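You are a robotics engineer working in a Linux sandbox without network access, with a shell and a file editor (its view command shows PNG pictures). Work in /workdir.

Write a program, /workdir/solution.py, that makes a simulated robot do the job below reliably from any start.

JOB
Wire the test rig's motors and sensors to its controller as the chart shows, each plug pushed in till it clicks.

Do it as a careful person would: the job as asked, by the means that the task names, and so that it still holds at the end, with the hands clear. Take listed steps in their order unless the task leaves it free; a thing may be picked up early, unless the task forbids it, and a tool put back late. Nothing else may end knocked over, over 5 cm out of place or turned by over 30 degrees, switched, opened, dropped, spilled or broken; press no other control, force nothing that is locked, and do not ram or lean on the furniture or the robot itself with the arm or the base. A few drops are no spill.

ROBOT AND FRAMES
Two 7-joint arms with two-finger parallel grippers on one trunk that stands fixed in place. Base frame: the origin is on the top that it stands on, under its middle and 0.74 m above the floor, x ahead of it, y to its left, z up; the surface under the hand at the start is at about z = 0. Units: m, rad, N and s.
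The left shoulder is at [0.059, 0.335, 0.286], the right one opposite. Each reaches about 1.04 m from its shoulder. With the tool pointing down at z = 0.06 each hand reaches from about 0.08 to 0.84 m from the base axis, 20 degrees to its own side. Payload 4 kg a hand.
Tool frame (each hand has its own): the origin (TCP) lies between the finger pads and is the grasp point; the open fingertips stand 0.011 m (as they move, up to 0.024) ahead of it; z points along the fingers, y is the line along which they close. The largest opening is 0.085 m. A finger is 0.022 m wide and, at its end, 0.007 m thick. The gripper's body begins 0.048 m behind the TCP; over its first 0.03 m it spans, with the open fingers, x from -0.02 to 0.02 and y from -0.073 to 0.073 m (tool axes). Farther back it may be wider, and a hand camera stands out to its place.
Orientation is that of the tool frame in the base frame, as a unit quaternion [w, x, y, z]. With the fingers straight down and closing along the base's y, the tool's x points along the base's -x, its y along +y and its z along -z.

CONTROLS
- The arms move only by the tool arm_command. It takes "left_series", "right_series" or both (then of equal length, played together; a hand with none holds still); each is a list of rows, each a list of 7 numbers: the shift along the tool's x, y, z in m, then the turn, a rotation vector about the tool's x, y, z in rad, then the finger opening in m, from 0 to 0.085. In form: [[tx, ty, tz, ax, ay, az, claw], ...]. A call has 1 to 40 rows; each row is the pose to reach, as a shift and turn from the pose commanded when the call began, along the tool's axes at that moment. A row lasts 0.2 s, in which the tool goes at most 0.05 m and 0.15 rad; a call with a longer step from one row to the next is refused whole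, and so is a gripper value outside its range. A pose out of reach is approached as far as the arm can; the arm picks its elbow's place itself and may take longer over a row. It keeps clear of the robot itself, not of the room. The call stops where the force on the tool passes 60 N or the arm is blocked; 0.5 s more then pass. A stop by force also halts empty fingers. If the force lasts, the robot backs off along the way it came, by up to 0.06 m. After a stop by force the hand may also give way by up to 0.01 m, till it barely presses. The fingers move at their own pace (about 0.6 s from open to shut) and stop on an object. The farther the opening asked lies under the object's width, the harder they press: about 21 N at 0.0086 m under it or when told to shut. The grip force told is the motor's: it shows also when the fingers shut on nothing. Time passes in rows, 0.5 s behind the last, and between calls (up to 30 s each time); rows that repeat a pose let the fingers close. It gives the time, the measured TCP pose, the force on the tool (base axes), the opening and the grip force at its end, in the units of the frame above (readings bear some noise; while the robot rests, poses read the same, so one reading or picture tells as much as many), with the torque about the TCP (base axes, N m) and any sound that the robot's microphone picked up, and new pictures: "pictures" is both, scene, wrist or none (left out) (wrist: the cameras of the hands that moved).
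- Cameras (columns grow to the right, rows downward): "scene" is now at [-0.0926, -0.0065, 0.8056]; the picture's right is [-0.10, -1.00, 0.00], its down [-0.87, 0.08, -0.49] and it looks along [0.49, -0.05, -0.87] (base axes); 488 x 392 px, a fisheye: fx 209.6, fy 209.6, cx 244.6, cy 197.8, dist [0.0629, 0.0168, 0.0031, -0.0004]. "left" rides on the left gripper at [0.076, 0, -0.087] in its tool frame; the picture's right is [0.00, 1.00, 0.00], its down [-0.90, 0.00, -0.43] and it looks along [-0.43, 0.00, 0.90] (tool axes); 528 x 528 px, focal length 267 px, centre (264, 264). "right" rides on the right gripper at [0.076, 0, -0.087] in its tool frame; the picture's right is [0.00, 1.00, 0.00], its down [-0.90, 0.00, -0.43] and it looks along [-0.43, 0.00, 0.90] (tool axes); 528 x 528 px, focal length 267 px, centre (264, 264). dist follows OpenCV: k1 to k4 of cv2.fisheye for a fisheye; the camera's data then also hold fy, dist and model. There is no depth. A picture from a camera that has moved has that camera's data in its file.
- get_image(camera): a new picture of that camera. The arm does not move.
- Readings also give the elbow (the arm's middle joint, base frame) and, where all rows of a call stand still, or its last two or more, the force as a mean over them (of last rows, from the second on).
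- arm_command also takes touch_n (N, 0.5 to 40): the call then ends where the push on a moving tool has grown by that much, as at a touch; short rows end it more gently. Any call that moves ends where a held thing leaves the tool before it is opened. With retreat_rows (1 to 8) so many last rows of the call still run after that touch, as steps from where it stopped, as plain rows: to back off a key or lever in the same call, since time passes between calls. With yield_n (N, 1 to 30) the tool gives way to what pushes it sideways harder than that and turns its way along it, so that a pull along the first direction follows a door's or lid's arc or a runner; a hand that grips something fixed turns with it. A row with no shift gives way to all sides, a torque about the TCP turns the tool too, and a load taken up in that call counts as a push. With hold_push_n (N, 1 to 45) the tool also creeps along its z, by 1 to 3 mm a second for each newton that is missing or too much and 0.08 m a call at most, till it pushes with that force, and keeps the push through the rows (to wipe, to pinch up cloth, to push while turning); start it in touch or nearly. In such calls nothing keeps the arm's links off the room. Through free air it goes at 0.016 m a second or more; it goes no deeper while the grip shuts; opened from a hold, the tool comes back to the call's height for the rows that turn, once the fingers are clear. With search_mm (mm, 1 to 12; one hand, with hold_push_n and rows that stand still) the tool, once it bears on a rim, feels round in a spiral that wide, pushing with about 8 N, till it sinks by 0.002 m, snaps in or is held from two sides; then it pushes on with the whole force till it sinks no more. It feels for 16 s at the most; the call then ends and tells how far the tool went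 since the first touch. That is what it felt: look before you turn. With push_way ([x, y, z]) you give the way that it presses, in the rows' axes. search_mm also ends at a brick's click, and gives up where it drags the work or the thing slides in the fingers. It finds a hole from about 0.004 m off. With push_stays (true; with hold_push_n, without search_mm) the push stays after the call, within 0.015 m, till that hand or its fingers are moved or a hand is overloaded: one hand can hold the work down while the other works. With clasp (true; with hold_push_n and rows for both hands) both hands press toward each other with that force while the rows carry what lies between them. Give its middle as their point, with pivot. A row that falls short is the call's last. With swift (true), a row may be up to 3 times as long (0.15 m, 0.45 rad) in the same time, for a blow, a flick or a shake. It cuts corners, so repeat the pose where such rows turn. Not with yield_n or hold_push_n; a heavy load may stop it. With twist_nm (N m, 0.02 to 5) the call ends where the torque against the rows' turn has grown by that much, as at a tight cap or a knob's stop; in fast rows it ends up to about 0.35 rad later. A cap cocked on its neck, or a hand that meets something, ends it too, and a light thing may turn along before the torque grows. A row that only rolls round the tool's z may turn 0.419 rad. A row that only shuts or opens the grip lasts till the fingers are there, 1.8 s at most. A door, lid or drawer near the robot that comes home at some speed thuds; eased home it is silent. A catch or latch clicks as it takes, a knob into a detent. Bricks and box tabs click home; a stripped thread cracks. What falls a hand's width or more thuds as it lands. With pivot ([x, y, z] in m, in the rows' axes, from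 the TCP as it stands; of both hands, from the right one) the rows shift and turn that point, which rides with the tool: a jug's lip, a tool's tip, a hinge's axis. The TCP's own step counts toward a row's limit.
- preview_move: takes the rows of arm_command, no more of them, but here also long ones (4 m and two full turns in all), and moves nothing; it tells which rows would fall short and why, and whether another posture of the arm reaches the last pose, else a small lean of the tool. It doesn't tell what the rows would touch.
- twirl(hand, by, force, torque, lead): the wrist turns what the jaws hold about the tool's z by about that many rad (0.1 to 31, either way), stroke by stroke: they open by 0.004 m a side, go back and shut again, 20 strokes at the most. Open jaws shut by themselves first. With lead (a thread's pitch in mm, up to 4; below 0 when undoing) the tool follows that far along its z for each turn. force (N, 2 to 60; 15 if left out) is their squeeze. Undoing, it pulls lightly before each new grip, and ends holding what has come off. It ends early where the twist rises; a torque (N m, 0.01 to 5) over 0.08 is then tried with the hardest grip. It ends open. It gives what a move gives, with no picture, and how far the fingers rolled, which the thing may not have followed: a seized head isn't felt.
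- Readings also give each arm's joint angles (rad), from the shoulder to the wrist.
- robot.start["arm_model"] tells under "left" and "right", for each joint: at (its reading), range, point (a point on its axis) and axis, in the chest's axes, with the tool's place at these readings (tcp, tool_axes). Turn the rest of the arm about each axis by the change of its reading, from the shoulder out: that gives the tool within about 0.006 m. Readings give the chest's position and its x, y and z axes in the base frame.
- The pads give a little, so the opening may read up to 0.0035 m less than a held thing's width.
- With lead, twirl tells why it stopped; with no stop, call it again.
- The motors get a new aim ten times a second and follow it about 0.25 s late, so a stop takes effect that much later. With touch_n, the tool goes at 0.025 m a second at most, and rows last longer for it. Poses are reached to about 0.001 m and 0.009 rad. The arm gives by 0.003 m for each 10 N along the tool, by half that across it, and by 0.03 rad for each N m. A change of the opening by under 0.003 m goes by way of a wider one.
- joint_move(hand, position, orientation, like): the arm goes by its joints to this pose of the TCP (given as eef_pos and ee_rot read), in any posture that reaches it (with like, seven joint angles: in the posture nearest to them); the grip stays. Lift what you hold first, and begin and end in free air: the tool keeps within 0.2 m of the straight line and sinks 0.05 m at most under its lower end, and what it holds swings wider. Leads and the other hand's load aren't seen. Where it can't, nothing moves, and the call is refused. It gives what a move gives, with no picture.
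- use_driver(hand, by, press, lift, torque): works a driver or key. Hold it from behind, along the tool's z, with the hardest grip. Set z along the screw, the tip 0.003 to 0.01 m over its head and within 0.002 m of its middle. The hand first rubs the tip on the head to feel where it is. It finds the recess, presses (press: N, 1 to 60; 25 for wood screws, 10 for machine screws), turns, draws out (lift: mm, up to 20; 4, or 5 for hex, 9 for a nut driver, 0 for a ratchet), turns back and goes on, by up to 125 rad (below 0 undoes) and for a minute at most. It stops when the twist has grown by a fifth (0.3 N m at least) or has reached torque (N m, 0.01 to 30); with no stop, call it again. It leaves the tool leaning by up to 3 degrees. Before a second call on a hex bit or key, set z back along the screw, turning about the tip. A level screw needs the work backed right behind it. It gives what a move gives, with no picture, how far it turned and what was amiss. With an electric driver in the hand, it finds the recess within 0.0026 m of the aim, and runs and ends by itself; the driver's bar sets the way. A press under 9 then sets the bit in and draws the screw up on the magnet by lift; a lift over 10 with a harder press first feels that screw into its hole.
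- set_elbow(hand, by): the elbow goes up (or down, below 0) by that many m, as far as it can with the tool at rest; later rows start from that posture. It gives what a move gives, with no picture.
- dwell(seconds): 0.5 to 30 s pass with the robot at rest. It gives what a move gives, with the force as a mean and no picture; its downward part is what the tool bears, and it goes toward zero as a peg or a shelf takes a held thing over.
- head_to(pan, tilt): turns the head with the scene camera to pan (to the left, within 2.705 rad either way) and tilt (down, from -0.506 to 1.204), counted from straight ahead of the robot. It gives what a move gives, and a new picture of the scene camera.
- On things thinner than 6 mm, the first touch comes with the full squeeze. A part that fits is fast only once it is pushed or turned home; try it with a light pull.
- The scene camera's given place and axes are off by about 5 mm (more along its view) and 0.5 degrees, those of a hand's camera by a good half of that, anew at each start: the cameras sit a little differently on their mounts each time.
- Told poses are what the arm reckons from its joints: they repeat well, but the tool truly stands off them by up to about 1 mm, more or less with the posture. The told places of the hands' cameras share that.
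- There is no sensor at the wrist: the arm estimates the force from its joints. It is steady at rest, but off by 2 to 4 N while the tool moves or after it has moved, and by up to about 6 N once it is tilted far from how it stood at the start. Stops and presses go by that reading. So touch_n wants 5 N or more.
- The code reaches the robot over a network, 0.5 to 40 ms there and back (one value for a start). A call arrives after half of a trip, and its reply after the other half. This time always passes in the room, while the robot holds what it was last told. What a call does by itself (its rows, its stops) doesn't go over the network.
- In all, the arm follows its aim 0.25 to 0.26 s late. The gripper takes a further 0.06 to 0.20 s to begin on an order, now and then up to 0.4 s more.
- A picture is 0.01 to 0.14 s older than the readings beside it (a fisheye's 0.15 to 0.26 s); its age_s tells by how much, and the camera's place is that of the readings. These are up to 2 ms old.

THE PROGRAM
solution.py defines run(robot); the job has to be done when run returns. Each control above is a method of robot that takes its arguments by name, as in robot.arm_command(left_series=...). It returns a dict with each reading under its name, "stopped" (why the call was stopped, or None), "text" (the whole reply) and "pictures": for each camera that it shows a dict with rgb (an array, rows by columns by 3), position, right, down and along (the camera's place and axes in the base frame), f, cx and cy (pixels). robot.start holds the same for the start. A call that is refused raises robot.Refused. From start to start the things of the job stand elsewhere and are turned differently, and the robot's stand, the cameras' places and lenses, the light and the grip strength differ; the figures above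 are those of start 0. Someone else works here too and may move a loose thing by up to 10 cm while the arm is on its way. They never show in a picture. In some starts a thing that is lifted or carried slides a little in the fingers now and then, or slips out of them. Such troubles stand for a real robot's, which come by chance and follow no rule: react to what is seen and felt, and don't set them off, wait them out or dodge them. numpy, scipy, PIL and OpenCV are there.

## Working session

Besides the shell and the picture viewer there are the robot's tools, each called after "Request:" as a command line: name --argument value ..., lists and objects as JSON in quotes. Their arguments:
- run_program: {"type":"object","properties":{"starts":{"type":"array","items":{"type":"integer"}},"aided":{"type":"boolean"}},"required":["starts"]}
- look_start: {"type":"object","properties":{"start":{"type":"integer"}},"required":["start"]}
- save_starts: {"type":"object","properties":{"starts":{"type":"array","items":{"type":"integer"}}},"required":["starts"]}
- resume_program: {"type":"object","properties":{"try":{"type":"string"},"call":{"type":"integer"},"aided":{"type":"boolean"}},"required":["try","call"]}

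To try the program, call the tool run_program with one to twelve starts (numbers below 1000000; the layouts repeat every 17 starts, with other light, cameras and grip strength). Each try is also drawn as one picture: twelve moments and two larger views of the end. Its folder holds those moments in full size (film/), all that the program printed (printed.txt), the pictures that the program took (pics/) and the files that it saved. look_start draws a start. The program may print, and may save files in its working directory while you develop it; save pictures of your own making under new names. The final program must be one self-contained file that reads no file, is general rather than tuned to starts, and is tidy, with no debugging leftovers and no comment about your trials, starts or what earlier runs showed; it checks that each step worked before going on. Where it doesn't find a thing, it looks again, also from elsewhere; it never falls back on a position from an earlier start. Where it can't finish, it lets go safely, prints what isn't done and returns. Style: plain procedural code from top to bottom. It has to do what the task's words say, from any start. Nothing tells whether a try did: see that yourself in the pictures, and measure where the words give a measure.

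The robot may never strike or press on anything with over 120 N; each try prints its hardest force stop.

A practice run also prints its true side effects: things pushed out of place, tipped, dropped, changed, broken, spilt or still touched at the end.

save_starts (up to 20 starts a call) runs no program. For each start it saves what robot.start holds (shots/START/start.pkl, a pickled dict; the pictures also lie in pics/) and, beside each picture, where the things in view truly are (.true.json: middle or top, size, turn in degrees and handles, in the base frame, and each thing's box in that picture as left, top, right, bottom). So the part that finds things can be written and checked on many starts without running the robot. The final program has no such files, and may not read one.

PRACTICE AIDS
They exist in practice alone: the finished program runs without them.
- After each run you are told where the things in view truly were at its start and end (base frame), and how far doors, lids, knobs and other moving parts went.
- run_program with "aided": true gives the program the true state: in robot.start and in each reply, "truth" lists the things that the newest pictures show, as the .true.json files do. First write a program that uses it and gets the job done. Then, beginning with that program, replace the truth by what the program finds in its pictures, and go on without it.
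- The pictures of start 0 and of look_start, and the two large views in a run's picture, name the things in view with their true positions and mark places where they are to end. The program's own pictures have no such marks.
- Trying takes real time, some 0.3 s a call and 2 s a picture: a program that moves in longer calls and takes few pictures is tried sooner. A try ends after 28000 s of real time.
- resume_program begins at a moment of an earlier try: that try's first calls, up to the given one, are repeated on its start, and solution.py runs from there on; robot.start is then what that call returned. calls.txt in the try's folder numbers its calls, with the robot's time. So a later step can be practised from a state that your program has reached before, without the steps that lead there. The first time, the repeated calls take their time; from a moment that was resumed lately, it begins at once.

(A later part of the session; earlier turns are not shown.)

```bash
cd /workdir; cat src/c_rig.py src/d_leads.py
```

```text
# ---------------------------------------------------------------- the rig and the chart

def rig_point(ahead, left, z):
    """A point given from the middle of the rig's front face."""
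    rig = state["rig"]
    return rig["middle"] + ahead * heading(rig["yaw"]) + left * leftward(rig["yaw"]) + z * UP


def rig_coordinates(points):
    rig = state["rig"]
    offset = np.asarray(points) - rig["middle"]
    return offset @ heading(rig["yaw"]), offset @ leftward(rig["yaw"]), offset[..., 2]


def track_rig(socket, mouth):
    """Correct the rig's place by where one of its sockets was seen."""
    ahead, left, _ = rig_coordinates(mouth)
    lever = socket["left"] / (RIG_LENGTH / 2)
    shift = ahead / (1 + lever ** 2)
    state["rig"] = {"middle": rig_point(shift, left - socket["left"], 0),
                    "yaw": state["rig"]["yaw"] - shift * lever / (RIG_LENGTH / 2)}


def hidden_by_rig(view, points):
    hidden = np.zeros(points.shape[:-1], bool)
    for z in (0.0, 0.03, RIG_HEIGHT):
        ahead, left, _ = rig_coordinates(at_height(view, points, z))
        hidden |= (ahead > -0.003) & (ahead < 0.25) & (abs(left) < RIG_LENGTH / 2)
    return hidden


def find_board(view):
    """Middle and yaw of the front edge of the rig's wooden board, or None."""
    cell = 0.002
    xs, ys = np.arange(0.15, 0.62, cell), np.arange(-0.6, 0.6, cell) + view["position"][1]
    colours, seen = sample(view, grid(0.004 * UP, heading(0), xs, leftward(0), ys))
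    warmth = np.log((colours[..., 0] + 8) / (colours[..., 2] + 8))
    wood = np.clip((warmth - np.median(warmth[seen]) - 0.08) / 0.2, 0, 1) * seen
    wood = cv2.GaussianBlur(wood.astype(np.float32), (0, 0), 0.7)
    columns = np.arange(len(ys))
    best = (0.0, None, None)
    for slope in np.arange(-0.4, 0.4, 0.004):
        rows = np.arange(len(xs))[:, None] + slope * (columns - len(ys) / 2)
        level = cv2.remap(wood, np.tile(columns, (len(xs), 1)).astype(np.float32), rows.astype(np.float32),
                          cv2.INTER_LINEAR)
        totals = level.sum(1)
        rise = totals[5:] - 2 * totals[2:-3] - totals[1:-4] - totals[:-5]
        if rise.max() > best[0]:
            best = (rise.max(), slope, rise.argmax() + 5, level)
    if best[0] * cell < 0.1 * RIG_LENGTH:
        return None
    _, slope, at, level = best
    along = np.flatnonzero(median_filter(level[at - 2:at + 3].max(0), 3) > 0.4)
    along = along[abs(along - np.median(along)) * cell < 0.8 * RIG_LENGTH]
    ends = along[[0, -1]]
    if abs(np.ptp(ends) * cell * np.hypot(1, slope) - RIG_LENGTH) > 0.04:
        return None
    x = xs[0] + cell * (at - 3 + slope * (ends.mean() - len(ys) / 2))
    return {"middle": np.array([x, ys[0] + cell * ends.mean(), 0.0]), "yaw": -np.arctan(slope)}


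def face_patch(view, left, half, low, high, cell=0.0005):
    """The rig's front as seen square on, rows from the top down and columns from the left."""
    heights, lefts = np.arange(high, low, -cell), left + np.arange(half, -half, -cell)
    points = grid(rig_point(0, 0, 0), UP, heights, leftward(state["rig"]["yaw"]), lefts)
    return (*sample(view, points), points)


def box_mean(image, width, height, right=0, down=0):
    return np.roll(cv2.blur(image, (width, height)), (-down, -right), (0, 1))


def socket_response(colours):
    """How much each cell of a face patch looks like the middle of a socket: a dark oblong in an even band."""
    light = np.log(colours.mean(2) + 4)
    inside = box_mean(light, 25, 17)
    quarters = np.max([box_mean(light, 7, 5, dx, dy) for dx in (-6, 0, 6) for dy in (-3, 3)], 0)
    sides = np.array([box_mean(light, 5, 13, -17), box_mean(light, 5, 13, 17),
                      box_mean(light, 21, 5, 0, -13), box_mean(light, 21, 5, 0, 13)])
    return sides.mean(0) - inside, sides.min(0) - quarters - 0.5 * abs(sides[0] - sides[1])


def see_sockets(view):
    """The empty sockets in a picture, each with the colour of its stripe and the label over it."""
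    colours, seen, points = face_patch(view, rig_coordinates(view["position"])[1], 0.17, 0.005, 0.065)
    contrast, solid = socket_response(colours)
    whole = box_mean(seen.astype(np.float32), 61, 41) > 0.99
    peaks = (contrast == maximum_filter(contrast, 31)) & (solid > 0.15) & whole
    found = []
    for point in points[peaks & (abs(points[..., 2] - SOCKET_Z) < 0.013)]:
        found.append({"at": at_height(view, point, SOCKET_Z), "view": view})
    return found


def glyph(ink):
    """The biggest mark in a patch, brought to one size."""
    count, labels, stats, _ = cv2.connectedComponentsWithStats((ink > (ink.max() + np.median(ink)) / 2).astype(np.uint8))
    if count < 2:
        return np.zeros(400)
    mark = 1 + stats[1:, 4].argmax()
    x, y, w, h = stats[mark, :4]
    shape = cv2.resize((labels == mark)[y:y + h, x:x + w].astype(np.float32), (20, 20), interpolation=cv2.INTER_AREA)
    shape = cv2.GaussianBlur(shape, (0, 0), 1.0).ravel()
    shape -= shape.mean()
    return shape / (np.linalg.norm(shape) + 1e-9)


def hue_of(colour, white):
    """A colour's place in the colour circle, its length being the saturation."""
    r, g, b = np.moveaxis(colour / white, -1, 0)
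    return np.stack([r - (g + b) / 2, 0.866 * (g - b)], -1) / (np.maximum(np.maximum(r, g), b)[..., None] + 1e-6)


def read_sockets(views):
    """Set the rig's place from close pictures, and list its sockets from left to right."""
    found = [socket for view in views for socket in see_sockets(view)]
    if len(found) < 4:
        return []
    ahead, left, _ = rig_coordinates(np.array([socket["at"] for socket in found]))
    lines = [np.polyfit(left[[i, j]], ahead[[i, j]], 1) for i in range(len(left)) for j in range(len(left))
             if left[i] - left[j] > 0.1] or [np.array([0.0, np.median(ahead)])]
    in_line = max((abs(np.polyval(line, left) - ahead) < 0.003 for line in lines), key=np.sum)
    slope, shift = np.polyfit(left[in_line], ahead[in_line], 1)
    state["rig"] = {"middle": rig_point(shift, 0, 0), "yaw": state["rig"]["yaw"] - np.arctan(slope)}
    sockets = []
    for socket in sorted((s for s, good in zip(found, in_line) if good),
                         key=lambda s: np.linalg.norm(s["at"] - s["view"]["position"])):
        left = rig_coordinates(socket["at"])[1]
        if any(abs(left - known["left"]) < 0.015 for known in sockets):
            continue
        label = face_patch(socket["view"], left, 0.013, 0.0505, 0.0705)[0]
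        stripe = face_patch(socket["view"], left, 0.013, 0.044, 0.054)[0].mean(1)
        hues = hue_of(stripe, np.percentile(label, 75, (0, 1)))
        sockets.append({"left": left, "hue": hues[np.linalg.norm(hues, axis=1).argmax()],
                        "glyph": glyph(-label.mean(2))})
    return sorted(sockets, key=lambda socket: -socket["left"])


def read_chart(view):
    """The chart's rows from the top down: the port's mark on a dark tile, and the colour it leads to."""
    image = np.ascontiguousarray(view["rgb"][int(view["tip_row"]) + 8::-1, ::-1])
    light = image.mean(2)
    paper = np.median(image[light > np.percentile(light, 70)], 0)
    hues = hue_of(cv2.GaussianBlur(image, (0, 0), 0.8), paper)
    vivid = (np.linalg.norm(hues, axis=2) > 0.4) & (image.max(2) > 0.2 * paper.max())
    inked = ((light < 0.55 * paper.mean()) & ~vivid).astype(np.uint8)
    outlines = cv2.findContours(inked, cv2.RETR_EXTERNAL, cv2.CHAIN_APPROX_SIMPLE)[0]
    blocks = []
    for mask in (vivid.astype(np.uint8), cv2.drawContours(inked, outlines, -1, 1, -1)):
        mask = cv2.morphologyEx(mask, cv2.MORPH_OPEN, np.ones((9, 9), np.uint8))
        _, _, stats, middles = cv2.connectedComponentsWithStats(mask)
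        blocks.append([(m, s[2], s[3]) for s, m in zip(stats[1:], middles[1:]) if s[4] > 0.7 * s[2] * s[3]])
    rows = []
    for (x, y), width, height in blocks[0]:
        tiles = [(abs(m[1] - y), *m, w, h) for m, w, h in blocks[1] if 2 * width < x - m[0] < 7 * width
                 and w > 1.3 * h and 0.7 < h / height < 1.4 and abs(m[1] - y) < 0.6 * height]
        if tiles and 0.6 < width / height < 1.7:
            rows.append({"hue": hues[int(y) - 2:int(y) + 3, int(x) - 2:int(x) + 3].mean((0, 1)), "tile": min(tiles)[1:]})
    columns = [[entry for entry in rows if abs(entry["tile"][0] - x) < w and 0.75 < entry["tile"][2] / w < 1.33]
               for x, _, w, _ in (entry["tile"] for entry in rows)]
    rows = sorted(max(columns, key=len, default=[]), key=lambda entry: entry["tile"][1])
    if len(rows) < 2:
        return []
    lean = np.polyfit([entry["tile"][1] for entry in rows], [entry["tile"][0] for entry in rows], 1)[0]
    for entry in rows:
        x, y, w, h = entry.pop("tile")
        down, right = np.meshgrid(np.linspace(-0.41, 0.41, 48) * h, np.linspace(-0.3, 0.3, 48) * w, indexing="ij")
        entry["glyph"] = glyph(map_coordinates(light, [y + down, x + right + lean * down], order=1))
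    return rows


def pair_up(sockets, chart):
    """The (device, port) sockets that the chart's rows join, or [] if chart and rig don't agree."""
    if not chart or len(sockets) != 2 * len(chart):
        return []
    vivid = np.median([np.linalg.norm(socket["hue"]) for socket in sockets])
    devices = [socket for socket in sockets if np.linalg.norm(socket["hue"]) > vivid]
    ports = [socket for socket in sockets if np.linalg.norm(socket["hue"]) <= vivid]
    apart = np.array([[abs(np.angle(complex(*entry["hue"]) / complex(*device["hue"]))) for device in devices]
                      for entry in chart])
    alike = np.array([[entry["glyph"] @ port["glyph"] for port in ports] for entry in chart])
    rows, by_colour = linear_sum_assignment(apart ** 2)
    _, by_mark = linear_sum_assignment(-alike - 0.1 * np.eye(len(chart)))
    if apart[rows, by_colour].max() > 0.5:
        return []
    return [(devices[d], ports[p]) for d, p in zip(by_colour, by_mark)]


# ---------------------------------------------------------------- plugs and cables

def read_map(patch, layer, points, beyond=0.0):
    """Values of a table map's layer where the camera sees these points."""
    offset = at_height(patch["view"], points, patch["points"][0, 0, 2]) - patch["points"][0, 0]
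    cells = np.stack([offset @ heading(patch["yaw"]), offset @ leftward(patch["yaw"])]) / patch["cell"]
    image = patch[layer] if isinstance(layer, str) else layer
    return map_coordinates(image.astype(np.float32, copy=False), cells, order=1, cval=beyond)


def beside(plug, ahead, left=0.0, z=None):
    """Points given from a plug's middle, along its nose and to its left."""
    points = plug["at"] + np.multiply.outer(ahead, heading(plug["yaw"])) + np.multiply.outer(left, leftward(plug["yaw"]))
    return points if z is None else points * [1, 1, 0] + np.multiply.outer(z, UP)


def paleness(patch):
    """How much each cell looks like a plug's body, which is lighter and bluer than the table."""
    pale = 0.65 * np.clip(patch["blue"] / 0.12, -0.2, 1) + 0.35 * np.clip((patch["light"] - 1) / 0.2, 0, 1)
    return (pale * (1 - patch["dark"])).astype(np.float32)


def fit_plug(patch, pale, plug):
    """Sharpen a plug's place and yaw by its body's outline and its black boot."""
    sight = (plug["at"] - patch["view"]["position"]) / (patch["view"]["position"][2] - plug["at"][2])
    slant = sight @ heading(plug["yaw"])
    boot = min(BOOT_RADIUS * slant, BODY[2] / 2 * slant) - BODY[0] / 2
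    width = BODY[1] / 2 + BODY[2] / 2 * abs(sight @ leftward(plug["yaw"]))
    rim = max(0.001, patch["cell"])
    marks = []
    for side in (-1, 1):
        for along in np.linspace(-0.007, 0.009, 5):
            marks += [(along, side * (width - rim), 1, 0), (along, side * (width + rim), -1, 0)]
        marks += [(boot + rim, side * 0.001, 0, -2), (boot - rim, side * 0.001, 0, 2), (boot + 0.004, side * 0.003, 1, -1)]
        for along in np.linspace(-0.004, -0.014, 5):
            marks += [(boot + along, side * 0.0008, 0, 0.6), (boot + along, side * 0.0045, 0, -0.3)]
    ahead, left, by_pale, by_dark = np.array(marks).T
    best = np.array([*plug["at"][:2], plug["yaw"]])
    for step, turn, n in ((0.0012, 0.06, 5), (0.0003, 0.015, 3)):
        trials = best + (np.indices([2 * n + 1] * 3).reshape(3, -1).T - n) * [step, step, turn]
        cos, sin = np.cos(trials[:, 2:]), np.sin(trials[:, 2:])
        points = np.stack([trials[:, :1] + ahead * cos - left * sin, trials[:, 1:2] + ahead * sin + left * cos,
                           np.full((len(trials), len(marks)), plug["at"][2])], -1)
        best = trials[(read_map(patch, pale, points) @ by_pale + read_map(patch, "dark", points) @ by_dark).argmax()]
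    return dict(plug, at=np.array([best[0], best[1], plug["at"][2]]), yaw=wrap(best[2]))


def find_plugs(patch):
    """The plugs that lie on a patch of the table: middle of the body, yaw of the nose, and how sure each is."""
    pale, cell = paleness(patch), patch["cell"]
    reach = int(0.026 / cell)
    rows, columns = np.mgrid[-reach:reach + 1, -reach:reach + 1] * cell
    turns = np.arange(0, 2 * np.pi, np.pi / 16)
    scores = []
    for turn in turns:
        ahead, left = rows * np.cos(turn) + columns * np.sin(turn), abs(columns * np.cos(turn) - rows * np.sin(turn))
        body = (abs(ahead) < 0.011) & (left < 0.0065)
        round_it = (left > 0.0105) & (left < 0.0155) & (abs(ahead) < 0.012) | (abs(ahead + 0.02) < 0.003) & (left < 0.009)
        boot = (abs(ahead + 0.02) < 0.005) & (left < 0.002)
        bodily = cv2.filter2D(pale, -1, (body / body.sum() - round_it / round_it.sum()).astype(np.float32))
        booted = cv2.filter2D(patch["dark"].astype(np.float32), -1, (boot / boot.sum()).astype(np.float32))
        scores.append(np.clip(bodily, 0, 1) * np.sqrt(np.clip(booted, 0, 1)))
    score, turn = np.max(scores, 0) * patch["open"], turns[np.argmax(scores, 0)]
    plugs = []
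    for i, j in sorted(np.argwhere((score == maximum_filter(score, 5)) & (score > 0.45)), key=lambda c: -score[tuple(c)]):
        plug = {"at": patch["points"][i, j], "yaw": wrap(turn[i, j] + patch["yaw"]), "sure": float(score[i, j])}
        if all(np.linalg.norm(plug["at"] - beside(known, np.array([0.0, 0.012])), axis=1).min() > 0.0135 for known in plugs):
            plugs.append(fit_plug(patch, pale, plug))
    return plugs


def cable_height(start_z, s):
    """Height of a cable s m on from a boot at start_z."""
    droop = 0.04 + 3.0 * max(start_z - BODY[2] / 2, 0.0)
    return 0.0025 + (start_z - 0.0025) * (1 + np.cos(np.pi * min(s / droop, 1.0))) / 2


def cable_layer(patch, plugs):
    """Where a cable may run: dark lines, beneath the plugs and out of sight."""
    dark = patch["dark"].astype(np.float32)
    wide = cv2.morphologyEx(dark, cv2.MORPH_OPEN, np.ones([int(0.016 / patch["cell"])] * 2, np.uint8))
    layer = cv2.GaussianBlur(dark - 0.6 * wide, (0, 0), 0.0009 / patch["cell"])
    crest = patch["open"] & (layer > 0.3) & (layer > 0.85 * maximum_filter(layer, 3))
    layer = np.clip(layer / (np.percentile(layer[crest], 15) if crest.any() else 1), 0, 1)
    layer[patch["unseen"]] = 0.55
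    for plug in plugs:
        offset = patch["points"] - at_height(patch["view"], beside(plug, 0.005), patch["points"][0, 0, 2])
        under = (abs(offset @ heading(plug["yaw"])) < 0.021) & (abs(offset @ leftward(plug["yaw"])) < 0.011)
        layer[under] = np.maximum(layer[under], 0.6)
    return layer


def way_back(history, index):
    """The points of the way that ends at this index of a search's last step."""
    way = []
    for points, parents in history[::-1]:
        way.append(points[index])
        index = parents[index]
    return np.array(way[::-1])


def trace(patch, layer, start, ends):
    """Follow the cable from a plug's boot. Give the cost and way to each of the ends, and the likeliest way of all."""
    step, boot = 0.005, -BODY[0] / 2 - BOOT
    bends = np.array([-0.36, -0.24, -0.14, -0.065, 0, 0.065, 0.14, 0.24, 0.36])
    at, yaw = np.tile(beside(start, boot), (3, 1)), start["yaw"] + np.pi + np.array([-0.15, 0.0, 0.15])
    cost, history = np.zeros(3), []
    best = [(NO_WAY, None)] * len(ends)
    for count in range(1, int((CABLE + 0.05) / step)):
        parents = np.repeat(np.arange(len(at)), len(bends))
        bend = np.tile(bends, len(at))
        z = cable_height(start["at"][2], count * step)
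        yaw = yaw[parents] + bend
        run = np.sqrt(step ** 2 - (z - at[0, 2]) ** 2)
        at = np.stack([at[parents, 0] + run * np.cos(yaw), at[parents, 1] + run * np.sin(yaw), np.full(len(yaw), z)], 1)
        cost = cost[parents] + 1.2 * (1 - read_map(patch, layer, at)) ** 2 + (bend / 0.55) ** 2
        order = np.argsort(cost)
        order = order[cost[order] < cost[order[0]] + 7]
        cells = np.round(at[order, :2] / 0.0015) @ [1e6, 1e3] + np.round(wrap(yaw[order]) / 0.1)
        keep = order[np.sort(np.unique(cells, return_index=True)[1])[:1500]]
        at, yaw, cost = at[keep], yaw[keep], cost[keep]
        history.append((at, parents[keep]))
        if count * step < CABLE - 0.05:
            continue
        for k, end in enumerate(ends):
            miss = at_height(patch["view"], at, end["at"][2]) - beside(end, boot)
            ahead, left = miss @ heading(end["yaw"]), miss @ leftward(end["yaw"])
            spread = 0.009 + 0.2 * (start["at"][2] + end["at"][2] - BODY[2])
            total = (cost + (left / 0.004) ** 2 + (ahead / 0.008) ** 2 + (wrap(yaw - end["yaw"]) / 0.5) ** 2
                     + 0.5 * ((count * step - ahead - CABLE) / spread) ** 2)
            if total.min() < best[k][0]:
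                best[k] = (total.min(), way_back(history, total.argmin()))
    return best, way_back(history[:int(CABLE / step)], 0)


def matchings(indices):
    """All ways to put these in pairs; with an odd count, one stays single."""
    if len(indices) < 2:
        return [[]]
    ways = matchings(indices[1:]) if len(indices) % 2 else []
    for other in indices[1:]:
        rest = [index for index in indices[1:] if index != other]
        ways += [[(indices[0], other)] + more for more in matchings(rest)]
    return ways
```

```bash
cd /workdir; cat src/e_plan.py
```

```text
# ---------------------------------------------------------------- what the hands can do

def seat(socket, short=0.0):
    """A plug's place in a socket, or so many m short of it."""
    return {"at": rig_point(-BODY[0] / 2 - short, socket["left"], SOCKET_Z), "yaw": state["rig"]["yaw"]}


def grip_of(thing):
    """How a thing is taken: a plug by its body, unless it says by its boot, or a spot of cable."""
    return thing.get("by", "body")


def grasp_pose(thing, pitch, roll=0.0):
    """The hand's pose for taking a plug, or a spot of cable, from the table."""
    axes, grip = tool(thing["yaw"], pitch, roll), GRIPS[grip_of(thing)]
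    z = max(grip["z"], 0.0004 + 0.015 * abs(np.sin(roll))) + 0.011 * abs(np.sin(pitch))
    return beside(thing, grip["ahead"], 0.0, z) - TIP * axes[:, 2], axes


def carrying_pose(plug, pitch):
    """The hand's pose when the plug that it took from the table is at this place."""
    position, axes = grasp_pose(plug, pitch)
    return position + (plug["at"][2] - BODY[2] / 2) * UP, axes


def within_reach(hand, position, axes):
    """Whether an arm reaches a pose, with room between the hand and the robot's own mast and arms."""
    wrist = position - WRIST * axes[:, 2]
    yaw = wrap(np.arctan2(axes[1, 1], axes[0, 1]) - np.pi / 2 + SIDE[hand] * 1.3)
    if not 0.252 < np.linalg.norm(wrist - state["shoulder"][hand]) < 0.725 or abs(yaw) > 2.2:
        return False
    points = position + np.vstack([HAND_OUTLINE, WRIST_OUTLINE]) @ axes.T
    posts = [(np.zeros(3), 0.06), (state["shoulder"][hand], 0.065), (state["shoulder"][OTHER[hand]], 0.075)]
    return all(np.linalg.norm((points - post)[:, :2], axis=1).min() > radius for post, radius in posts)


def clear_of_rig(position, axes):
    """Whether the hand has room beside the rig, the plugs in it and the chart, and stays over the work area."""
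    points = np.stack(rig_coordinates(position + np.vstack([HAND_OUTLINE, WRIST_OUTLINE]) @ axes.T), 1)
    boxes = [(0, 0.3, 0.0, RIG_LENGTH / 2, BOARD_HEIGHT), (0.14, 0.4, 0.0, 0.22, 0.5)]
    for socket in state["sockets"]:
        boxes += [(0, 0.3, socket["left"], 0.028, RIG_HEIGHT), (0.015, 0.3, socket["left"], 0.028, RIG_HEIGHT + 0.016)]
        if socket["filled"]:
            boxes.append((-0.036, 0, socket["left"], 0.009, SOCKET_Z + 0.008))
    front, back, middle, half, top = np.array(boxes).T[..., None]
    ahead, left, z = points.T
    outside = np.maximum([np.maximum(front - ahead, ahead - back), abs(left - middle) - half, z - top], 0)
    return abs(left[:len(HAND_OUTLINE)]).max() < 0.49 and np.linalg.norm(outside, axis=0).min() > 0.004


def has_room(hand, position, axes):
    return (within_reach(hand, position, axes) and within_reach(hand, position + 0.08 * UP, axes)
            and clear_of_rig(position, axes))


def can_take(hand, thing, pitch, roll=0.0):
    return has_room(hand, *grasp_pose(thing, pitch, roll))


def can_insert(hand, socket, pitch):
    return pitch >= 0 and all(within_reach(hand, *carrying_pose(seat(socket, short), pitch))
                              for short in (-0.004, STAND_OFF))


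def lean_cost(pitch, roll):
    return 0.6 * abs(pitch - PITCHES[0]) + 0.4 * abs(roll) + 2 * abs(pitch * roll) + 0.3 * (abs(roll) > 0.35)


def dark_on_top(patch, plug, aheads, lefts):
    """The share of a part of a plug's top that another cable hides."""
    return (read_map(patch, "dark", beside(plug, *np.meshgrid(aheads, lefts), BODY[2])) > 0.4).mean()


def crowding(patch, plugs, thing):
    """What lies in the fingers' way round a plug or a spot of cable: 0 for nothing, 1 or more if it is blocked."""
    by = grip_of(thing)
    middle, inner = GRIPS[by]["ahead"], GRIPS[by]["opening"] / 2
    ahead, left = np.meshgrid(middle + np.linspace(-0.013, 0.013, 14), inner + np.linspace(-0.001, 0.01, 8))
    under_fingers = beside(thing, np.vstack([ahead, ahead]), np.vstack([left, -left]), 0.003)
    cables = (read_map(patch, "dark", under_fingers) * read_map(patch, "open", under_fingers) > 0.6).mean()
    along = np.linspace(-BODY[0] / 2 - BOOT, BODY[0] / 2 + NOSE, 20)
    outline = np.outer([-1, 0, 1], np.where(abs(along) < 0.013, BODY[1] / 2, 0.0045))
    room = 1.0
    for other in plugs:
        if by == "cable" or np.linalg.norm(other["at"] - thing["at"]) > 0.004:
            offset = beside(other, np.tile(along, (3, 1)), outline) - thing["at"]
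            room = min(room, np.maximum(abs(offset @ heading(thing["yaw"]) - middle) - 0.011,
                                        abs(offset @ leftward(thing["yaw"])) - inner - 0.007).min())
    blocked = 1.0 if room < 0.0015 else 0.2 * (room < 0.005)
    if by == "cable":
        return blocked + 25 * cables
    covered = 12 * dark_on_top(patch, thing, np.linspace(-0.009, 0.010, 14), np.linspace(-0.005, 0.005, 8))
    if patch["cell"] < 0.001:
        covered += 20 * max(dark_on_top(patch, thing, np.linspace(-0.012, 0.012, 25), side * np.linspace(0.005, 0.0065, 3))
                            for side in (-1, 1))
    return blocked + min(2 * cables, 0.4) + min(covered, 1.0) * (by == "body")


def alongside(patch, way, offset):
    """Where it is dark to the left and to the right of a cable."""
    fine = np.concatenate([np.linspace(a, b, 3, endpoint=False) for a, b in zip(way, way[1:])])
    across = np.cross(np.gradient(fine, axis=0), UP)
    across *= offset / np.linalg.norm(across, axis=1, keepdims=True)
    return 1 * (read_map(patch, "dark", np.array([fine + across, fine - across])) > 0.5)


def crossings(patch, way):
    """How many other strands cross a cable."""
    return np.sum(np.diff(alongside(patch, way, 0.008)) > 0, 1).min()


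def loops_over(points, side=0):
    """How many finished leads reach with their loops over any of these points; with a side, only those on the other one."""
    ahead, left, _ = rig_coordinates(points)
    count = 0
    for device, port in state["pairs"]:
        middle, half = (device["left"] + port["left"]) / 2, abs(device["left"] - port["left"]) / 2
        if device["filled"] and port["filled"] and side * middle <= 0:
            count += np.any((abs(left - middle) < half + 0.02) & (ahead > -np.sqrt((CABLE / 2) ** 2 - half ** 2)))
    return count


def free_room(patch, plug, way):
    """For each cell of the table, the distance to the nearest thing other than this lead."""
    taken = ((patch["dark"] > 0.5) | (cv2.blur(paleness(patch), (3, 3)) > 0.45) | ~patch["open"]).astype(np.uint8)
    own = [(beside(plug, ahead), 0.011) for ahead in (-0.02, -0.012, 0.0, 0.012, 0.02)]
    for point, radius in own + [(point, 0.0045) for point in way[:50]]:
        offset = at_height(patch["view"], point, patch["points"][0, 0, 2]) - patch["points"][0, 0]
        cell = [int(round(offset @ axis / patch["cell"])) for axis in (leftward(patch["yaw"]), heading(patch["yaw"]))]
        cv2.circle(taken, cell, int(round(radius / patch["cell"])), 0, -1)
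    return cv2.distanceTransform(1 - taken, cv2.DIST_L2, 5) * patch["cell"]


def moved_along(held, plug, spot):
    """Where the held part of a lead gets to when its plug goes to a spot."""
    behind = np.linalg.norm((held["at"] - plug["at"])[:2])
    return dict(held, at=beside(spot, -behind, 0.0, held["at"][2]), yaw=spot["yaw"])


def laying_pose(plan, spot):
    """The hand's pose for laying its load on a spot: as it was taken, or leaning far over to tip a plug."""
    if "tipping" not in plan:
        return grasp_pose(moved_along(plan["held"], plan["plug"], spot), plan["pitch"], plan["roll"])
    axes = tool(spot["yaw"], 0.0, plan["tipping"])
    return beside(spot, GRIPS["boot"]["ahead"], 0.0, 0.012) - TIP * axes[:, 2], axes


def likely_spots(scene, plan):
    """Places to which a plug could be shifted: their cost, the place, and the yaw that it will spring back to."""
    patch, plug, held, way = scene["patch"], plan["plug"], plan["held"], plan["way"]
    room, strands = free_room(patch, plug, way), crossings(patch, way)
    behind = np.linalg.norm((held["at"] - plug["at"])[:2])
    pivot = way[min(len(way) - 1, 30 + int(behind / 0.007))]
    root = seat(plan["anchor"], 0.07)["at"] if plan["anchor"] else None
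    spots = []
    for offset in (np.indices((25, 25)).reshape(2, -1).T - 12) * 0.015:
        at = plug["at"] + [*offset, 0.0]
        spot = {"at": at, "yaw": np.arctan2(*(plug["at"] - at if behind > 0.09 else at - pivot)[1::-1])}
        end = moved_along(held, plug, spot)["at"]
        if np.linalg.norm(offset) < 0.035 or abs(wrap(spot["yaw"] - held["yaw"])) > 1.3 or min(at[0], end[0]) < 0.08:
            continue
        if root is not None and np.linalg.norm(end - root) > max(0.29 - behind, np.linalg.norm(held["at"] - root)):
            continue
        free = read_map(patch, room, beside(spot, np.linspace(-0.025, 0.02, 5))).min()
        tail = read_map(patch, room, beside(spot, np.linspace(-0.065, -0.03, 6))).min()
        outward = max(0.0, rig_coordinates(held["at"])[0] - rig_coordinates(end)[0])
        pushed = max(0.0, np.linalg.norm(plug["at"] - pivot) - np.linalg.norm(at - pivot)) * (behind <= 0.09)
        cost = (2 * np.linalg.norm(offset) + 3 * pushed + 40 * max(0, 0.028 - free) + 20 * max(0, 0.012 - tail)
                + 15 * max(0, rig_coordinates(at)[0] + 0.09) + 3 * outward * min(strands, 3))
        for bend in (0.0,) if grip_of(held) == "cable" else (0.0, 0.5, -0.5):
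            spots.append((cost + 0.6 * abs(bend), dict(spot, yaw=wrap(spot["yaw"] + bend)), wrap(spot["yaw"] + bend / 2)))
    return spots


def clear_spot(scene, plan):
    """A free place to lay a plug, from which a hand can take it to its socket, or at least shift it on."""
    inserters = [(hand, pitch) for pitch in PITCHES for hand in state["hands"] if can_insert(hand, plan["socket"], pitch)]
    spots = likely_spots(scene, plan)
    ranked = [(cost, spot, yaw, inserters) for cost, spot, yaw in spots]
    ranked += [(cost + 2.5 + abs(yaw), spot, yaw, [(hand, PITCHES[0]) for hand in state["hands"]])
               for cost, spot, yaw in spots]
    for cost, spot, yaw, takers in sorted(ranked, key=lambda entry: entry[0]):
        margins = [{"at": spot["at"] + 0.015 * heading(turn), "yaw": yaw} for turn in np.arange(4) * np.pi / 2]
        if (has_room(plan["hand"], *laying_pose(plan, spot))
                and all(any(can_take(hand, near, pitch) for hand, pitch in takers) for near in margins)):
            return cost, spot
    return np.inf, None


def options(scene, task):
    """Ways to get on with a task: push its plug in, or first shift it by its body, its boot or its cable."""
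    plug, way = task["plug"], task["way"]
    boot, found = dict(plug, by="boot"), []
    leans = sorted(((pitch, roll) for pitch in PITCHES + (-0.15, -0.3) for roll in ROLLS), key=lambda lean: lean_cost(*lean))
    for hand in state["hands"]:
        usable = [lean for lean in leans if can_take(hand, plug, *lean)]
        direct = [lean for lean in usable if task["certain"] and can_insert(hand, task["socket"], lean[0])]
        found += [(1.0 * (abs(lean[1]) > 0.3), "insert", plug, hand, *lean) for lean in direct[:3]]
        found += [(0.35, "shift", plug, hand, *lean) for lean in usable[:2]]
        found += [(0.55, "shift", boot, hand, *lean) for lean in leans
                  if abs(lean[0]) < 0.2 and abs(lean[1]) < 0.25 and can_take(hand, boot, *lean)][:2]
        for k in range(3, min(len(way) - 3, 57), 2):
            spot = {"at": way[k] * [1, 1, 0] + 0.002 * UP, "yaw": np.arctan2(*(way[k - 3] - way[k + 3])[1::-1]), "by": "cable"}
            if can_take(hand, spot, 0.0):
                company = alongside(scene["patch"], way[max(k - 7, 2):k + 8], 0.0055).mean()
                found.append((0.8 + 0.012 * k + 5 * company + 1.5 * loops_over(spot["at"]), "shift", spot, hand, 0.0, 0.0))
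    plans = []
    for cost, action, held, hand, pitch, roll in found:
        crowded = crowding(scene["patch"], scene["plugs"], held)
        cost += task["cost"] + lean_cost(pitch, roll) + crowded + 1.5 * (crowded >= 1)
        cost += sum(0.8 for at, step in state["failures"]
                    if step in (action, grip_of(held)) and np.linalg.norm(at - held["at"]) < 0.015)
        plans.append(dict(task, cost=cost, action=action, held=held, hand=hand, pitch=pitch, roll=roll))
    return plans


# ---------------------------------------------------------------- which plug goes where

def best_matching(costs, without=()):
    """The cheapest way to join the plugs in pairs, but for some: its cost and its pairs."""
    indices = [index for index in range(len(costs)) if index not in without]
    return min((sum(costs[pair] for pair in pairs), pairs) for pairs in matchings(indices))


def least_sum(costs):
    return costs[linear_sum_assignment(costs)].sum()


def recall(known, plugs):
    """The odds against each plug being the one sought, from (plug, odds) as they were known before."""
    moves, odds = np.zeros((max(len(known), len(plugs)), len(plugs))), np.zeros(max(len(known), len(plugs)))
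    for j, (before, odds[j]) in enumerate(known):
        moves[j] = [2 * np.log1p(np.sum((plug["at"] - before["at"]) ** 2) / 0.01 ** 2) for plug in plugs]
    return np.array([min(odds[j] + moves[j, k] + least_sum(np.delete(np.delete(moves, j, 0), k, 1)) for j in range(len(odds)))
                     for k in range(len(plugs))]) - least_sum(moves)


def plug_at_end(way):
    """Where an unseen plug should lie, at the start of this way."""
    yaw = np.arctan2(*(way[0] - way[4])[1::-1])
    return {"at": way[0] * [1, 1, 0] + (BODY[0] / 2 + BOOT) * heading(yaw) + BODY[2] / 2 * UP, "yaw": yaw}


def finishing_task(scene, anchor, socket):
    """Find the free end of the lead that sits in one socket of a pair, by its cable and by what has moved."""
    plugs, task = scene["plugs"], {"socket": socket, "anchor": anchor, "known": anchor["known"], "certain": False, "cost": 0.0}
    traced, likeliest = trace(scene["patch"], scene["layer"], seat(anchor), plugs)
    unseen = dict(task, plug=plug_at_end(likeliest[::-1]), way=likeliest[::-1])
    if not plugs:
        return unseen
    recalled = recall(anchor["known"], plugs)
    odds = np.array([traced[k][0] + 0.5 * best_matching(scene["costs"], [k])[0] for k in range(len(plugs))]) + recalled
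    k, odds = odds.argmin(), odds - odds.min()
    cost, way = traced[k]
    log("totals", np.sort(odds)[1:3], cost, recalled[k])
    if way is None and scene["missing"] and recalled[k] > 2.5:
        return unseen
    certain = np.sum(odds < 3) == 1 and cost + recalled[k] < NO_WAY + 2.5 and (way is not None or not scene["missing"])
    if certain or not scene["missing"]:
        task["known"] = list(zip(plugs, np.minimum(odds if certain else recalled - recalled.min(), 12)))
    return dict(task, plug=plugs[k], way=scene["likeliest"][k] if way is None else way[::-1],
                certain=certain or state["doubts"] > 5)


def starting_task(scene, k, pair, side):
    """The first end of a loose lead. The device's end comes first, and so do leads that finished loops would bury."""
    plugs, costs = scene["plugs"], scene["costs"]
    odds = np.array([np.inf if j == k else costs[k, j] + best_matching(costs, [k, j])[0] for j in range(len(plugs))])
    odds -= best_matching(costs)[0]
    way = scene["traced"][k][odds.argmin()][1] if odds.min() < 1 else None
    way = scene["likeliest"][k] if way is None else way
    ahead, left, _ = rig_coordinates(np.array([plugs[k]["at"], *way]))
    socket = pair[0] if side * (left[0] - left[-1]) > 0 else pair[1]
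    pushed = max(0.0, 0.31 - np.linalg.norm(way[-1] - seat(socket, 0.05)["at"]))
    cost = (3 * pushed + 20 * np.clip(-ahead.max(), 0.03, 0.08) - 12 * ahead.mean() + 1.5 * (ahead[-1] > -0.015)
            + 2.0 * (socket is pair[1]) + 3.0 * (loops_over(way, side) > 1))
    known = [(plugs[j], min(odds[j], 8.0)) for j in range(len(plugs)) if j != k]
    return {"plug": plugs[k], "way": way, "socket": socket, "anchor": None, "known": known, "certain": True, "cost": cost}


def list_tasks(scene):
    """What could be done next: the free end of a half-wired lead, else the first end of a loose one, side by side in turn."""
    patch, plugs = scene["patch"], scene["plugs"]
    scene["layer"] = cable_layer(patch, plugs)
    traces = [trace(patch, scene["layer"], plug, plugs) for plug in plugs]
    scene["traced"], scene["likeliest"] = [each[0] for each in traces], [each[1] for each in traces]
    costs = np.array([[cost for cost, _ in each] for each in scene["traced"]])
    scene["costs"] = (costs + costs.T) / 2
    begun = [pair if pair[0]["filled"] else pair[::-1] for pair in state["pairs"] if pair[0]["filled"] != pair[1]["filled"]]
    tasks = [finishing_task(scene, *pair) for pair in begun]
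    for side in () if begun else (1, -1):
        pairs = [(device, port) for device, port in state["pairs"] if side * (device["left"] - port["left"]) > 0]
        waiting = [pair for pair in pairs if not pair[0]["filled"]]
        for k in range(len(plugs) if waiting else 0):
            task = starting_task(scene, k, max(waiting, key=lambda pair: side * pair[1]["left"]), side)
            tasks.append(dict(task, cost=task["cost"] + 1.2 * len(pairs) - 1.8 * len(waiting)))
    return tasks
```

```bash
cd /workdir; sed -n 1,330p src/f_skills.py
```

```text
# ---------------------------------------------------------------- handling

def park_pose(hand):
    return np.array([0.55, 0.24 * SIDE[hand], 0.58]), tool(0.0, 0.7)


def rise(hand, z):
    position, axes = pose(hand)
    return [(position + (z - position[2]) * UP, axes)] if position[2] < z else []


def park(hand):
    if np.linalg.norm(pose(hand)[0] - park_pose(hand)[0]) > 0.02:
        move(hand, rise(hand, 0.17) + [(np.array([0.36, 0.05 * SIDE[hand], 0.36]), tool(0.0, 0.2)), park_pose(hand)])


def bring(hand, position, axes, grip=None):
    """Take an empty hand to a pose by way of the free air over the table, the other hand out of the way."""
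    park(OTHER[hand])
    path = rise(hand, 0.17) if np.linalg.norm((pose(hand)[0] - position)[:2]) > 0.04 else []
    if path and grip == OPEN:
        move(hand, path)
        path = []
    if position[2] < 0.17 and (path or pose(hand)[0][2] > 0.165):
        path.append((position + (0.17 - position[2]) * UP, axes))
    return move(hand, path + [(position, axes)], grip=grip, rest=1)


def would_reach(hand, poses):
    start = pose(hand)
    try:
        reply = state["robot"].preview_move(**{hand + "_series": [row(hand, start, *each) for each in poses]})
    except state["robot"].Refused:
        return False
    return "fall short" not in reply["text"]


def hover_pose(thing, pitch, roll):
    position, axes = grasp_pose(thing, pitch, roll)
    return position + 0.065 * UP + (0.008 - GRIPS[grip_of(thing)]["ahead"]) * heading(thing["yaw"]), axes


def choose_plan(scene, tasks):
    """The cheapest plan that the arm can carry out, or None."""
    plans = [plan for task in tasks for plan in options(scene, task)]
    for _ in range(40):
        plan = min(plans, key=lambda each: each["cost"], default=None)
        if plan is None or plan["cost"] == np.inf:
            break
        hand, held, pitch, roll = plan["hand"], plan["held"], plan["pitch"], plan["roll"]
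        if plan["action"] == "insert":
            ends = [carrying_pose(seat(plan["socket"], short), pitch) for short in (STAND_OFF, -0.004)]
        elif "spot" in plan:
            ends = [laying_pose(plan, plan["spot"])]
        else:
            cost, plan["spot"] = clear_spot(scene, plan)
            plan["cost"] += 0.4 * cost
            continue
        position, axes = hover_pose(held, pitch, roll)
        park(OTHER[hand])
        if would_reach(hand, [(position + 0.08 * UP, axes), (position, axes), grasp_pose(held, pitch, roll),
                              (position, axes), (ends[0][0] + 0.04 * UP, ends[0][1])] + ends):
            return plan
        log("no reach", plan["action"], hand, held, pitch, roll, state["robot"].last_text)
        plan["cost"] = np.inf
    return None


def look_closely(hand, thing, pitch, roll):
    """Hover over a plug or a spot of cable and find it anew; None if it has gone or is hemmed in."""
    if not bring(hand, *hover_pose(thing, pitch, roll), GRIPS[grip_of(thing)]["opening"]):
        return None
    patch = table_map(look(hand), beside(thing, -0.03), (0.09, 0.09), 0.0008, BODY[2] / 2, thing["yaw"])
    plugs = find_plugs(patch)
    if grip_of(thing) == "cable":
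        along, across = np.linspace(-0.012, 0.012, 9), np.linspace(-0.0012, 0.0012, 3)
        trials = [dict(thing, at=beside(thing, 0.0, left), yaw=thing["yaw"] + turn)
                  for left in np.arange(-0.006, 0.0061, 0.0005) for turn in np.arange(-0.3, 0.31, 0.06)]
        darkness = [read_map(patch, 1 - patch["light"], beside(trial, *np.meshgrid(along, across))).mean() for trial in trials]
        found = trials[int(np.argmax(darkness))] if max(darkness) > 0.35 else None
    else:
        found = min((dict(thing, **plug) for plug in plugs if np.linalg.norm(plug["at"] - thing["at"]) < 0.014
                     and abs(wrap(plug["yaw"] - thing["yaw"])) < 0.35),
                    key=lambda plug: np.linalg.norm(plug["at"] - thing["at"]), default=None)
    log("close look", found, None if found is None else crowding(patch, plugs, found))
    if found is None or (crowding(patch, plugs, found) >= 1 and state["stuck"] < 4):
        return None
    return found


def let_go(hand, opening):
    """Open the fingers and lift them clear. A hand whose fingers don't open is used no more."""
    set_grip(hand, opening)
    position, axes = pose(hand)
    move(hand, [(position + 0.02 * UP, axes)], step=0.01)
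    move(hand, rise(hand, 0.12), step=0.03)
    if gap(hand) < opening - 0.008 and hand in state["hands"]:
        log("JAMMED", hand)
        state["hands"].remove(hand)


def close_on(hand, position, axes):
    """Come down on a grasp pose and shut the fingers. Tell whether the hand got there."""
    move(hand, [(position + 0.05 * UP, axes), (position + 0.018 * UP, axes)], step=0.015)
    settle(hand, position + 0.018 * UP, axes, 0.0008)
    if not move(hand, [(position, axes)], step=0.005, touch_n=9) and pose(hand)[0][2] > position[2] + 0.002:
        move(hand, rise(hand, 0.12), step=0.02)
        return False
    set_grip(hand, 0.0)
    return True


def resting_height(droop):
    """Height of a plug's middle when it lies on the table with its nose down by this angle."""
    return np.maximum(BODY[2] / 2 * np.cos(droop) + BODY[0] / 2 * abs(np.sin(droop)),
                      NOSE_HEIGHT / 2 * np.cos(droop) + (BODY[0] / 2 + NOSE) * np.sin(droop))


def fit_hold(view, hold, on_table):
    """Correct how a plug sits in the hand, along it and in its droop, by its edges as seen between the fingers."""
    along, droop = (each.reshape(-1, 1) for each in np.meshgrid(np.arange(-45, 46) * 0.0002, np.arange(-14, 28) * 0.02))
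    nose = np.cos(droop) * hold["nose"] - np.sin(droop) * hold["top"]
    top = np.cos(droop) * hold["top"] + np.sin(droop) * hold["nose"]
    raised = (resting_height(droop) - BODY[2] / 2) * on_table
    middle = hold["middle"] + along * hold["nose"] + raised * (hold["top"] - 1.3 * hold["nose"])
    image = np.log(view["rgb"] + 10)
    score = -(1.5 if on_table else 3.0) * abs(droop[:, 0]) - 40 * abs(along[:, 0])
    front, high = BODY[0] / 2 - 0.0003, BODY[2] / 2 - 0.0003
    for ahead, up, inner, outer in ((BODY[0] / 2 + NOSE, NOSE_HEIGHT / 2, 0.0005, 0.004), (front, high, 0.0005, 0.005),
                                    (-front, high, 0.0005, 0.005), (-front, -high, 0.005, 0.006),
                                    (-BODY[0] / 2, BOOT_RADIUS, 0.0, 0.001)):
        across = np.outer([-1, 1], np.linspace(inner, outer, 5)).reshape(-1, 1) * [0, 1, 0]
        points = view["tcp"] + ((middle + ahead * nose + up * top)[:, None] + across) @ view["tool"].T
        columns, rows = np.moveaxis(project(view, points).astype(np.float32), -1, 0)
        step = (cv2.remap(image, columns, rows + 1.2, cv2.INTER_LINEAR)
                - cv2.remap(image, columns, rows - 1.2, cv2.INTER_LINEAR)).mean(1)
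        if up == BOOT_RADIUS:
            weight, edge = 2.0, np.clip(step.mean(1), 0, None)
        else:
            weight, edge = 1.0, np.linalg.norm(step, axis=1) / np.sqrt(3) + 2 * np.ptp(step, axis=1)
        score = score + weight * edge / (edge + 0.25)
    best = score.argmax()
    log("hold fit", along[best, 0] * 1000, droop[best, 0], score[best])
    return {"middle": middle[best], "nose": nose[best], "top": top[best]}


def hold_of(hand, plug, on_table=True):
    """How a plug that has just been gripped sits in the hand, in the tool's axes."""
    position, axes = pose(hand)
    nose, top = axes.T @ heading(plug["yaw"]) * [1, 0, 1], axes.T @ UP * [1, 0, 1]
    nose, top = nose / np.linalg.norm(nose), top / np.linalg.norm(top)
    middle = axes.T @ (plug["at"] - position) * [1, 0, 1]
    height = plug["at"][2] + 0.002 * abs(axes[2, 1])
    middle = middle + top * (height - (position + axes @ middle)[2]) / (axes @ top)[2]
    return fit_hold(look(hand), {"middle": middle, "nose": nose, "top": top}, on_table)


def holding_pose(hold, plug):
    """The hand's pose that brings the held plug to this place."""
    axes = Rotation.from_euler("Z", plug["yaw"]).as_matrix() @ np.array([hold["nose"], [0, 1, 0], hold["top"]])
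    return plug["at"] - axes @ hold["middle"], axes


def lift_path(hand, thing, z):
    """Up from the table and back along the cable; from beside the rig, first out in front of it."""
    position, axes = pose(hand)
    ahead = rig_coordinates(thing["at"])[0]
    out = max(0.0, ahead + 0.075) * -heading(state["rig"]["yaw"])
    back = -heading(thing["yaw"]) * (0.015 if grip_of(thing) == "body" else 0.03)
    path = [(position + 0.012 * UP if grip_of(thing) == "body" else position + 0.004 * UP + back, axes)]
    if ahead > -0.025:
        path.append((position + 0.018 * UP + out, axes))
    return path + [(position + out + back + (z - thing["at"][2]) * UP, axes)]


def carry(hand, path):
    """Carry a lead along a path. If it snags, give it slack again. Tell whether it arrived, still held."""
    start, width = pose(hand)[0], gap(hand)
    if move(hand, path, step=0.012, touch_n=10) and gap(hand) > 0.6 * width:
        return True
    position, axes = pose(hand)
    back = (start - position) * [1, 1, 0]
    log("carry stopped", position, gap(hand), np.array(state["last"][hand + "_ft_force"]))
    move(hand, [(position + back * min(1.0, 0.03 / (np.linalg.norm(back) + 1e-6)), axes)], step=0.01, touch_n=10)
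    return False


def put_down(hand, position, axes, opening):
    """Lower what the hand holds to a pose on the table, and let go."""
    move(hand, [(position + 0.02 * UP, axes), (position + 0.0015 * UP, axes)], step=0.005, touch_n=9)
    let_go(hand, opening)


def put_back(hand, taken):
    """Return a held plug to where it was taken, or as far toward there as its lead allows."""
    position, axes = pose(hand)
    outward = -heading(state["rig"]["yaw"])
    if gap(hand) > 0.0015:
        away = position + np.clip(rig_coordinates(position)[0] + 0.065, 0.0, 0.05) * outward
        above = taken[0] + np.clip(rig_coordinates(taken[0])[0] + 0.075, 0.0, 0.05) * outward + 0.05 * UP
        if position[2] > taken[0][2] + 0.02:
            move(hand, [(away, axes)], step=0.005, touch_n=14)
            carry(hand, rise(hand, CARRY_Z + 0.02) + [(above, taken[1])])
        position, axes = pose(hand)
        put_down(hand, position * [1, 1, 0] + taken[0][2] * UP, axes, GRIPS["body"]["opening"])
    else:
        let_go(hand, GRIPS["body"]["opening"])


def holds_plug(hand):
    return gap(hand) > GRIPS["body"]["holds"][0]


def on_its_side(hand):
    return gap(hand) < (BODY[1] + BODY[2]) / 2


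def tip_over(hand, position, axes):
    """Lower a plug that leans past its balance, and draw the fingers out from under its boot."""
    move(hand, [(position + 0.012 * UP, axes), (position, axes)], step=0.004, touch_n=9)
    set_grip(hand, gap(hand) + 0.004)
    move(hand, [(pose(hand)[0] - 0.022 * axes[:, 2] * [1, 1, 0.2], axes)], step=0.006)
    let_go(hand, state["grip"][hand])


def shift(plan):
    """Lay the held plug on a clear spot."""
    hand, held = plan["hand"], plan["held"]
    position, axes = laying_pose(plan, plan["spot"])
    z, table_z = 0.02 if grip_of(held) == "cable" else 0.03, pose(hand)[0][2]
    arrived = carry(hand, lift_path(hand, held, z) + [(position + z * UP, axes)])
    if not arrived:
        position, axes = pose(hand)[0] * [1, 1, 0] + table_z * UP, pose(hand)[1]
    else:
        plan["plug"].update(plan["spot"])
    if arrived and "tipping" in plan:
        tip_over(hand, position, axes)
    else:
        put_down(hand, position, axes, GRIPS[grip_of(held)]["opening"])
    return arrived


def socket_ahead(view, socket):
    """The middle of the socket that shows between the fingers, or None."""
    colours, _, points = face_patch(view, socket["left"], 0.024, SOCKET_Z - 0.022, SOCKET_Z + 0.022)
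    contrast, solid = socket_response(colours)
    offset = points - rig_point(0, socket["left"], SOCKET_Z)
    near = (abs(offset @ leftward(state["rig"]["yaw"])) < 0.009) & (abs(offset[..., 2]) < 0.009)
    best = np.unravel_index(np.argmax(np.where(near, contrast + solid, -9)), contrast.shape)
    return at_height(view, points[best], SOCKET_Z) if solid[best] > 0.0 else None


def short_of(hand, hold, socket):
    """How far the held plug still has to go to its seat."""
    return (holding_pose(hold, seat(socket))[0] - pose(hand)[0]) @ heading(state["rig"]["yaw"])


def press(hand, hold, socket, beyond):
    """A short press past the seat and back to it, too brief to shove the rig. Tell whether the latch clicked."""
    position, axes = pose(hand)
    way, short = heading(state["rig"]["yaw"]), short_of(hand, hold, socket)
    steps = (short + beyond, short + beyond, short - 0.002)
    command(hand, [row(hand, (position, axes), position + step * way, axes) for step in steps])
    log("press", beyond, short * 1000, short_of(hand, hold, socket) * 1000, heard("snap"))
    return heard("snap")


def press_home(hand, hold, socket, entered):
    """Press the held plug till it clicks, feeling for the socket's middle where it doesn't slide in freely."""
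    for beyond in (0.006, 0.009, 0.012):
        if holds_plug(hand) and not heard("snap") and (not entered or short_of(hand, hold, socket) > NOSE - 0.002):
            command(hand, [row(hand, pose(hand), *pose(hand))] * 3, hold_push_n=8, search_mm=4,
                    push_way=[float(v) for v in hold["nose"]])
            log("search", short_of(hand, hold, socket) * 1000)
        if heard("snap"):
            return True
        if short_of(hand, hold, socket) > NOSE - 0.002 or not holds_plug(hand):
            return False
        if press(hand, hold, socket, beyond):
            return True
        entered = False
    return False


def push_in(hand, hold, socket):
    """Aim the held plug at its socket, enter it gently and press it home."""
    hold = aim(hand, hold, socket)
    if hold is None:
        return False
    before = holding_pose(hold, seat(socket, NOSE + 0.005))
    move(hand, [before], step=0.005)
    settle(hand, *before)
    entered = move(hand, [holding_pose(hold, seat(socket, 0.0065))], step=0.002, touch_n=8)
    log("entry", entered, short_of(hand, hold, socket) * 1000, np.array(state["last"][hand + "_ft_force"]))
    return press_home(hand, hold, socket, entered)


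def fit_to_insert(hand, hold, socket):
    """Whether the plug, held like this, can be seated before the fingers meet the rig."""
    position, axes = holding_pose(hold, seat(socket))
    fingers = position + np.array([[-0.011, 0.0, TIP], [-0.011, 0.0, -0.015]]) @ axes.T
    return (not on_its_side(hand) and rig_coordinates(fingers)[0].max() < -0.001
            and would_reach(hand, [holding_pose(hold, seat(socket, short)) for short in (STAND_OFF, -0.004)]))


def aim(hand, hold, socket):
    """With the held plug before its socket, find both anew. Give the plug's hold, or None if no empty socket shows."""
    position, axes = pose(hand)
    for back in (0.0, 0.012):
        move(hand, [(position - back * heading(state["rig"]["yaw"]) + 0.5 * back * UP, axes)], step=0.01)
        view = look(hand)
        mouth = socket_ahead(view, socket)
        log("mouth", None if mouth is None else (np.array(rig_coordinates(mouth))[:2] - [0, socket["left"]]) * 1000)
        if mouth is not None:
            track_rig(socket, mouth)
            now = fit_hold(view, hold, False)
            slid = np.linalg.norm(now["middle"] - hold["middle"]) + 0.02 * np.linalg.norm(now["nose"] - hold["nose"])
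            return now if slid > 0.002 else hold
    return None


def insert(plan, hold):
    """Carry the held plug to its socket and push it in till it clicks; if it doesn't, draw it out and aim once more."""
    hand, socket, taken = plan["hand"], plan["socket"], pose(plan["hand"])
    position, axes = holding_pose(hold, seat(socket, STAND_OFF))
    arrived = (carry(hand, lift_path(hand, plan["held"], CARRY_Z))
               and carry(hand, [(position + (CARRY_Z - SOCKET_Z) * UP, axes), (position, axes)]))
    log("gap", gap(hand))
```

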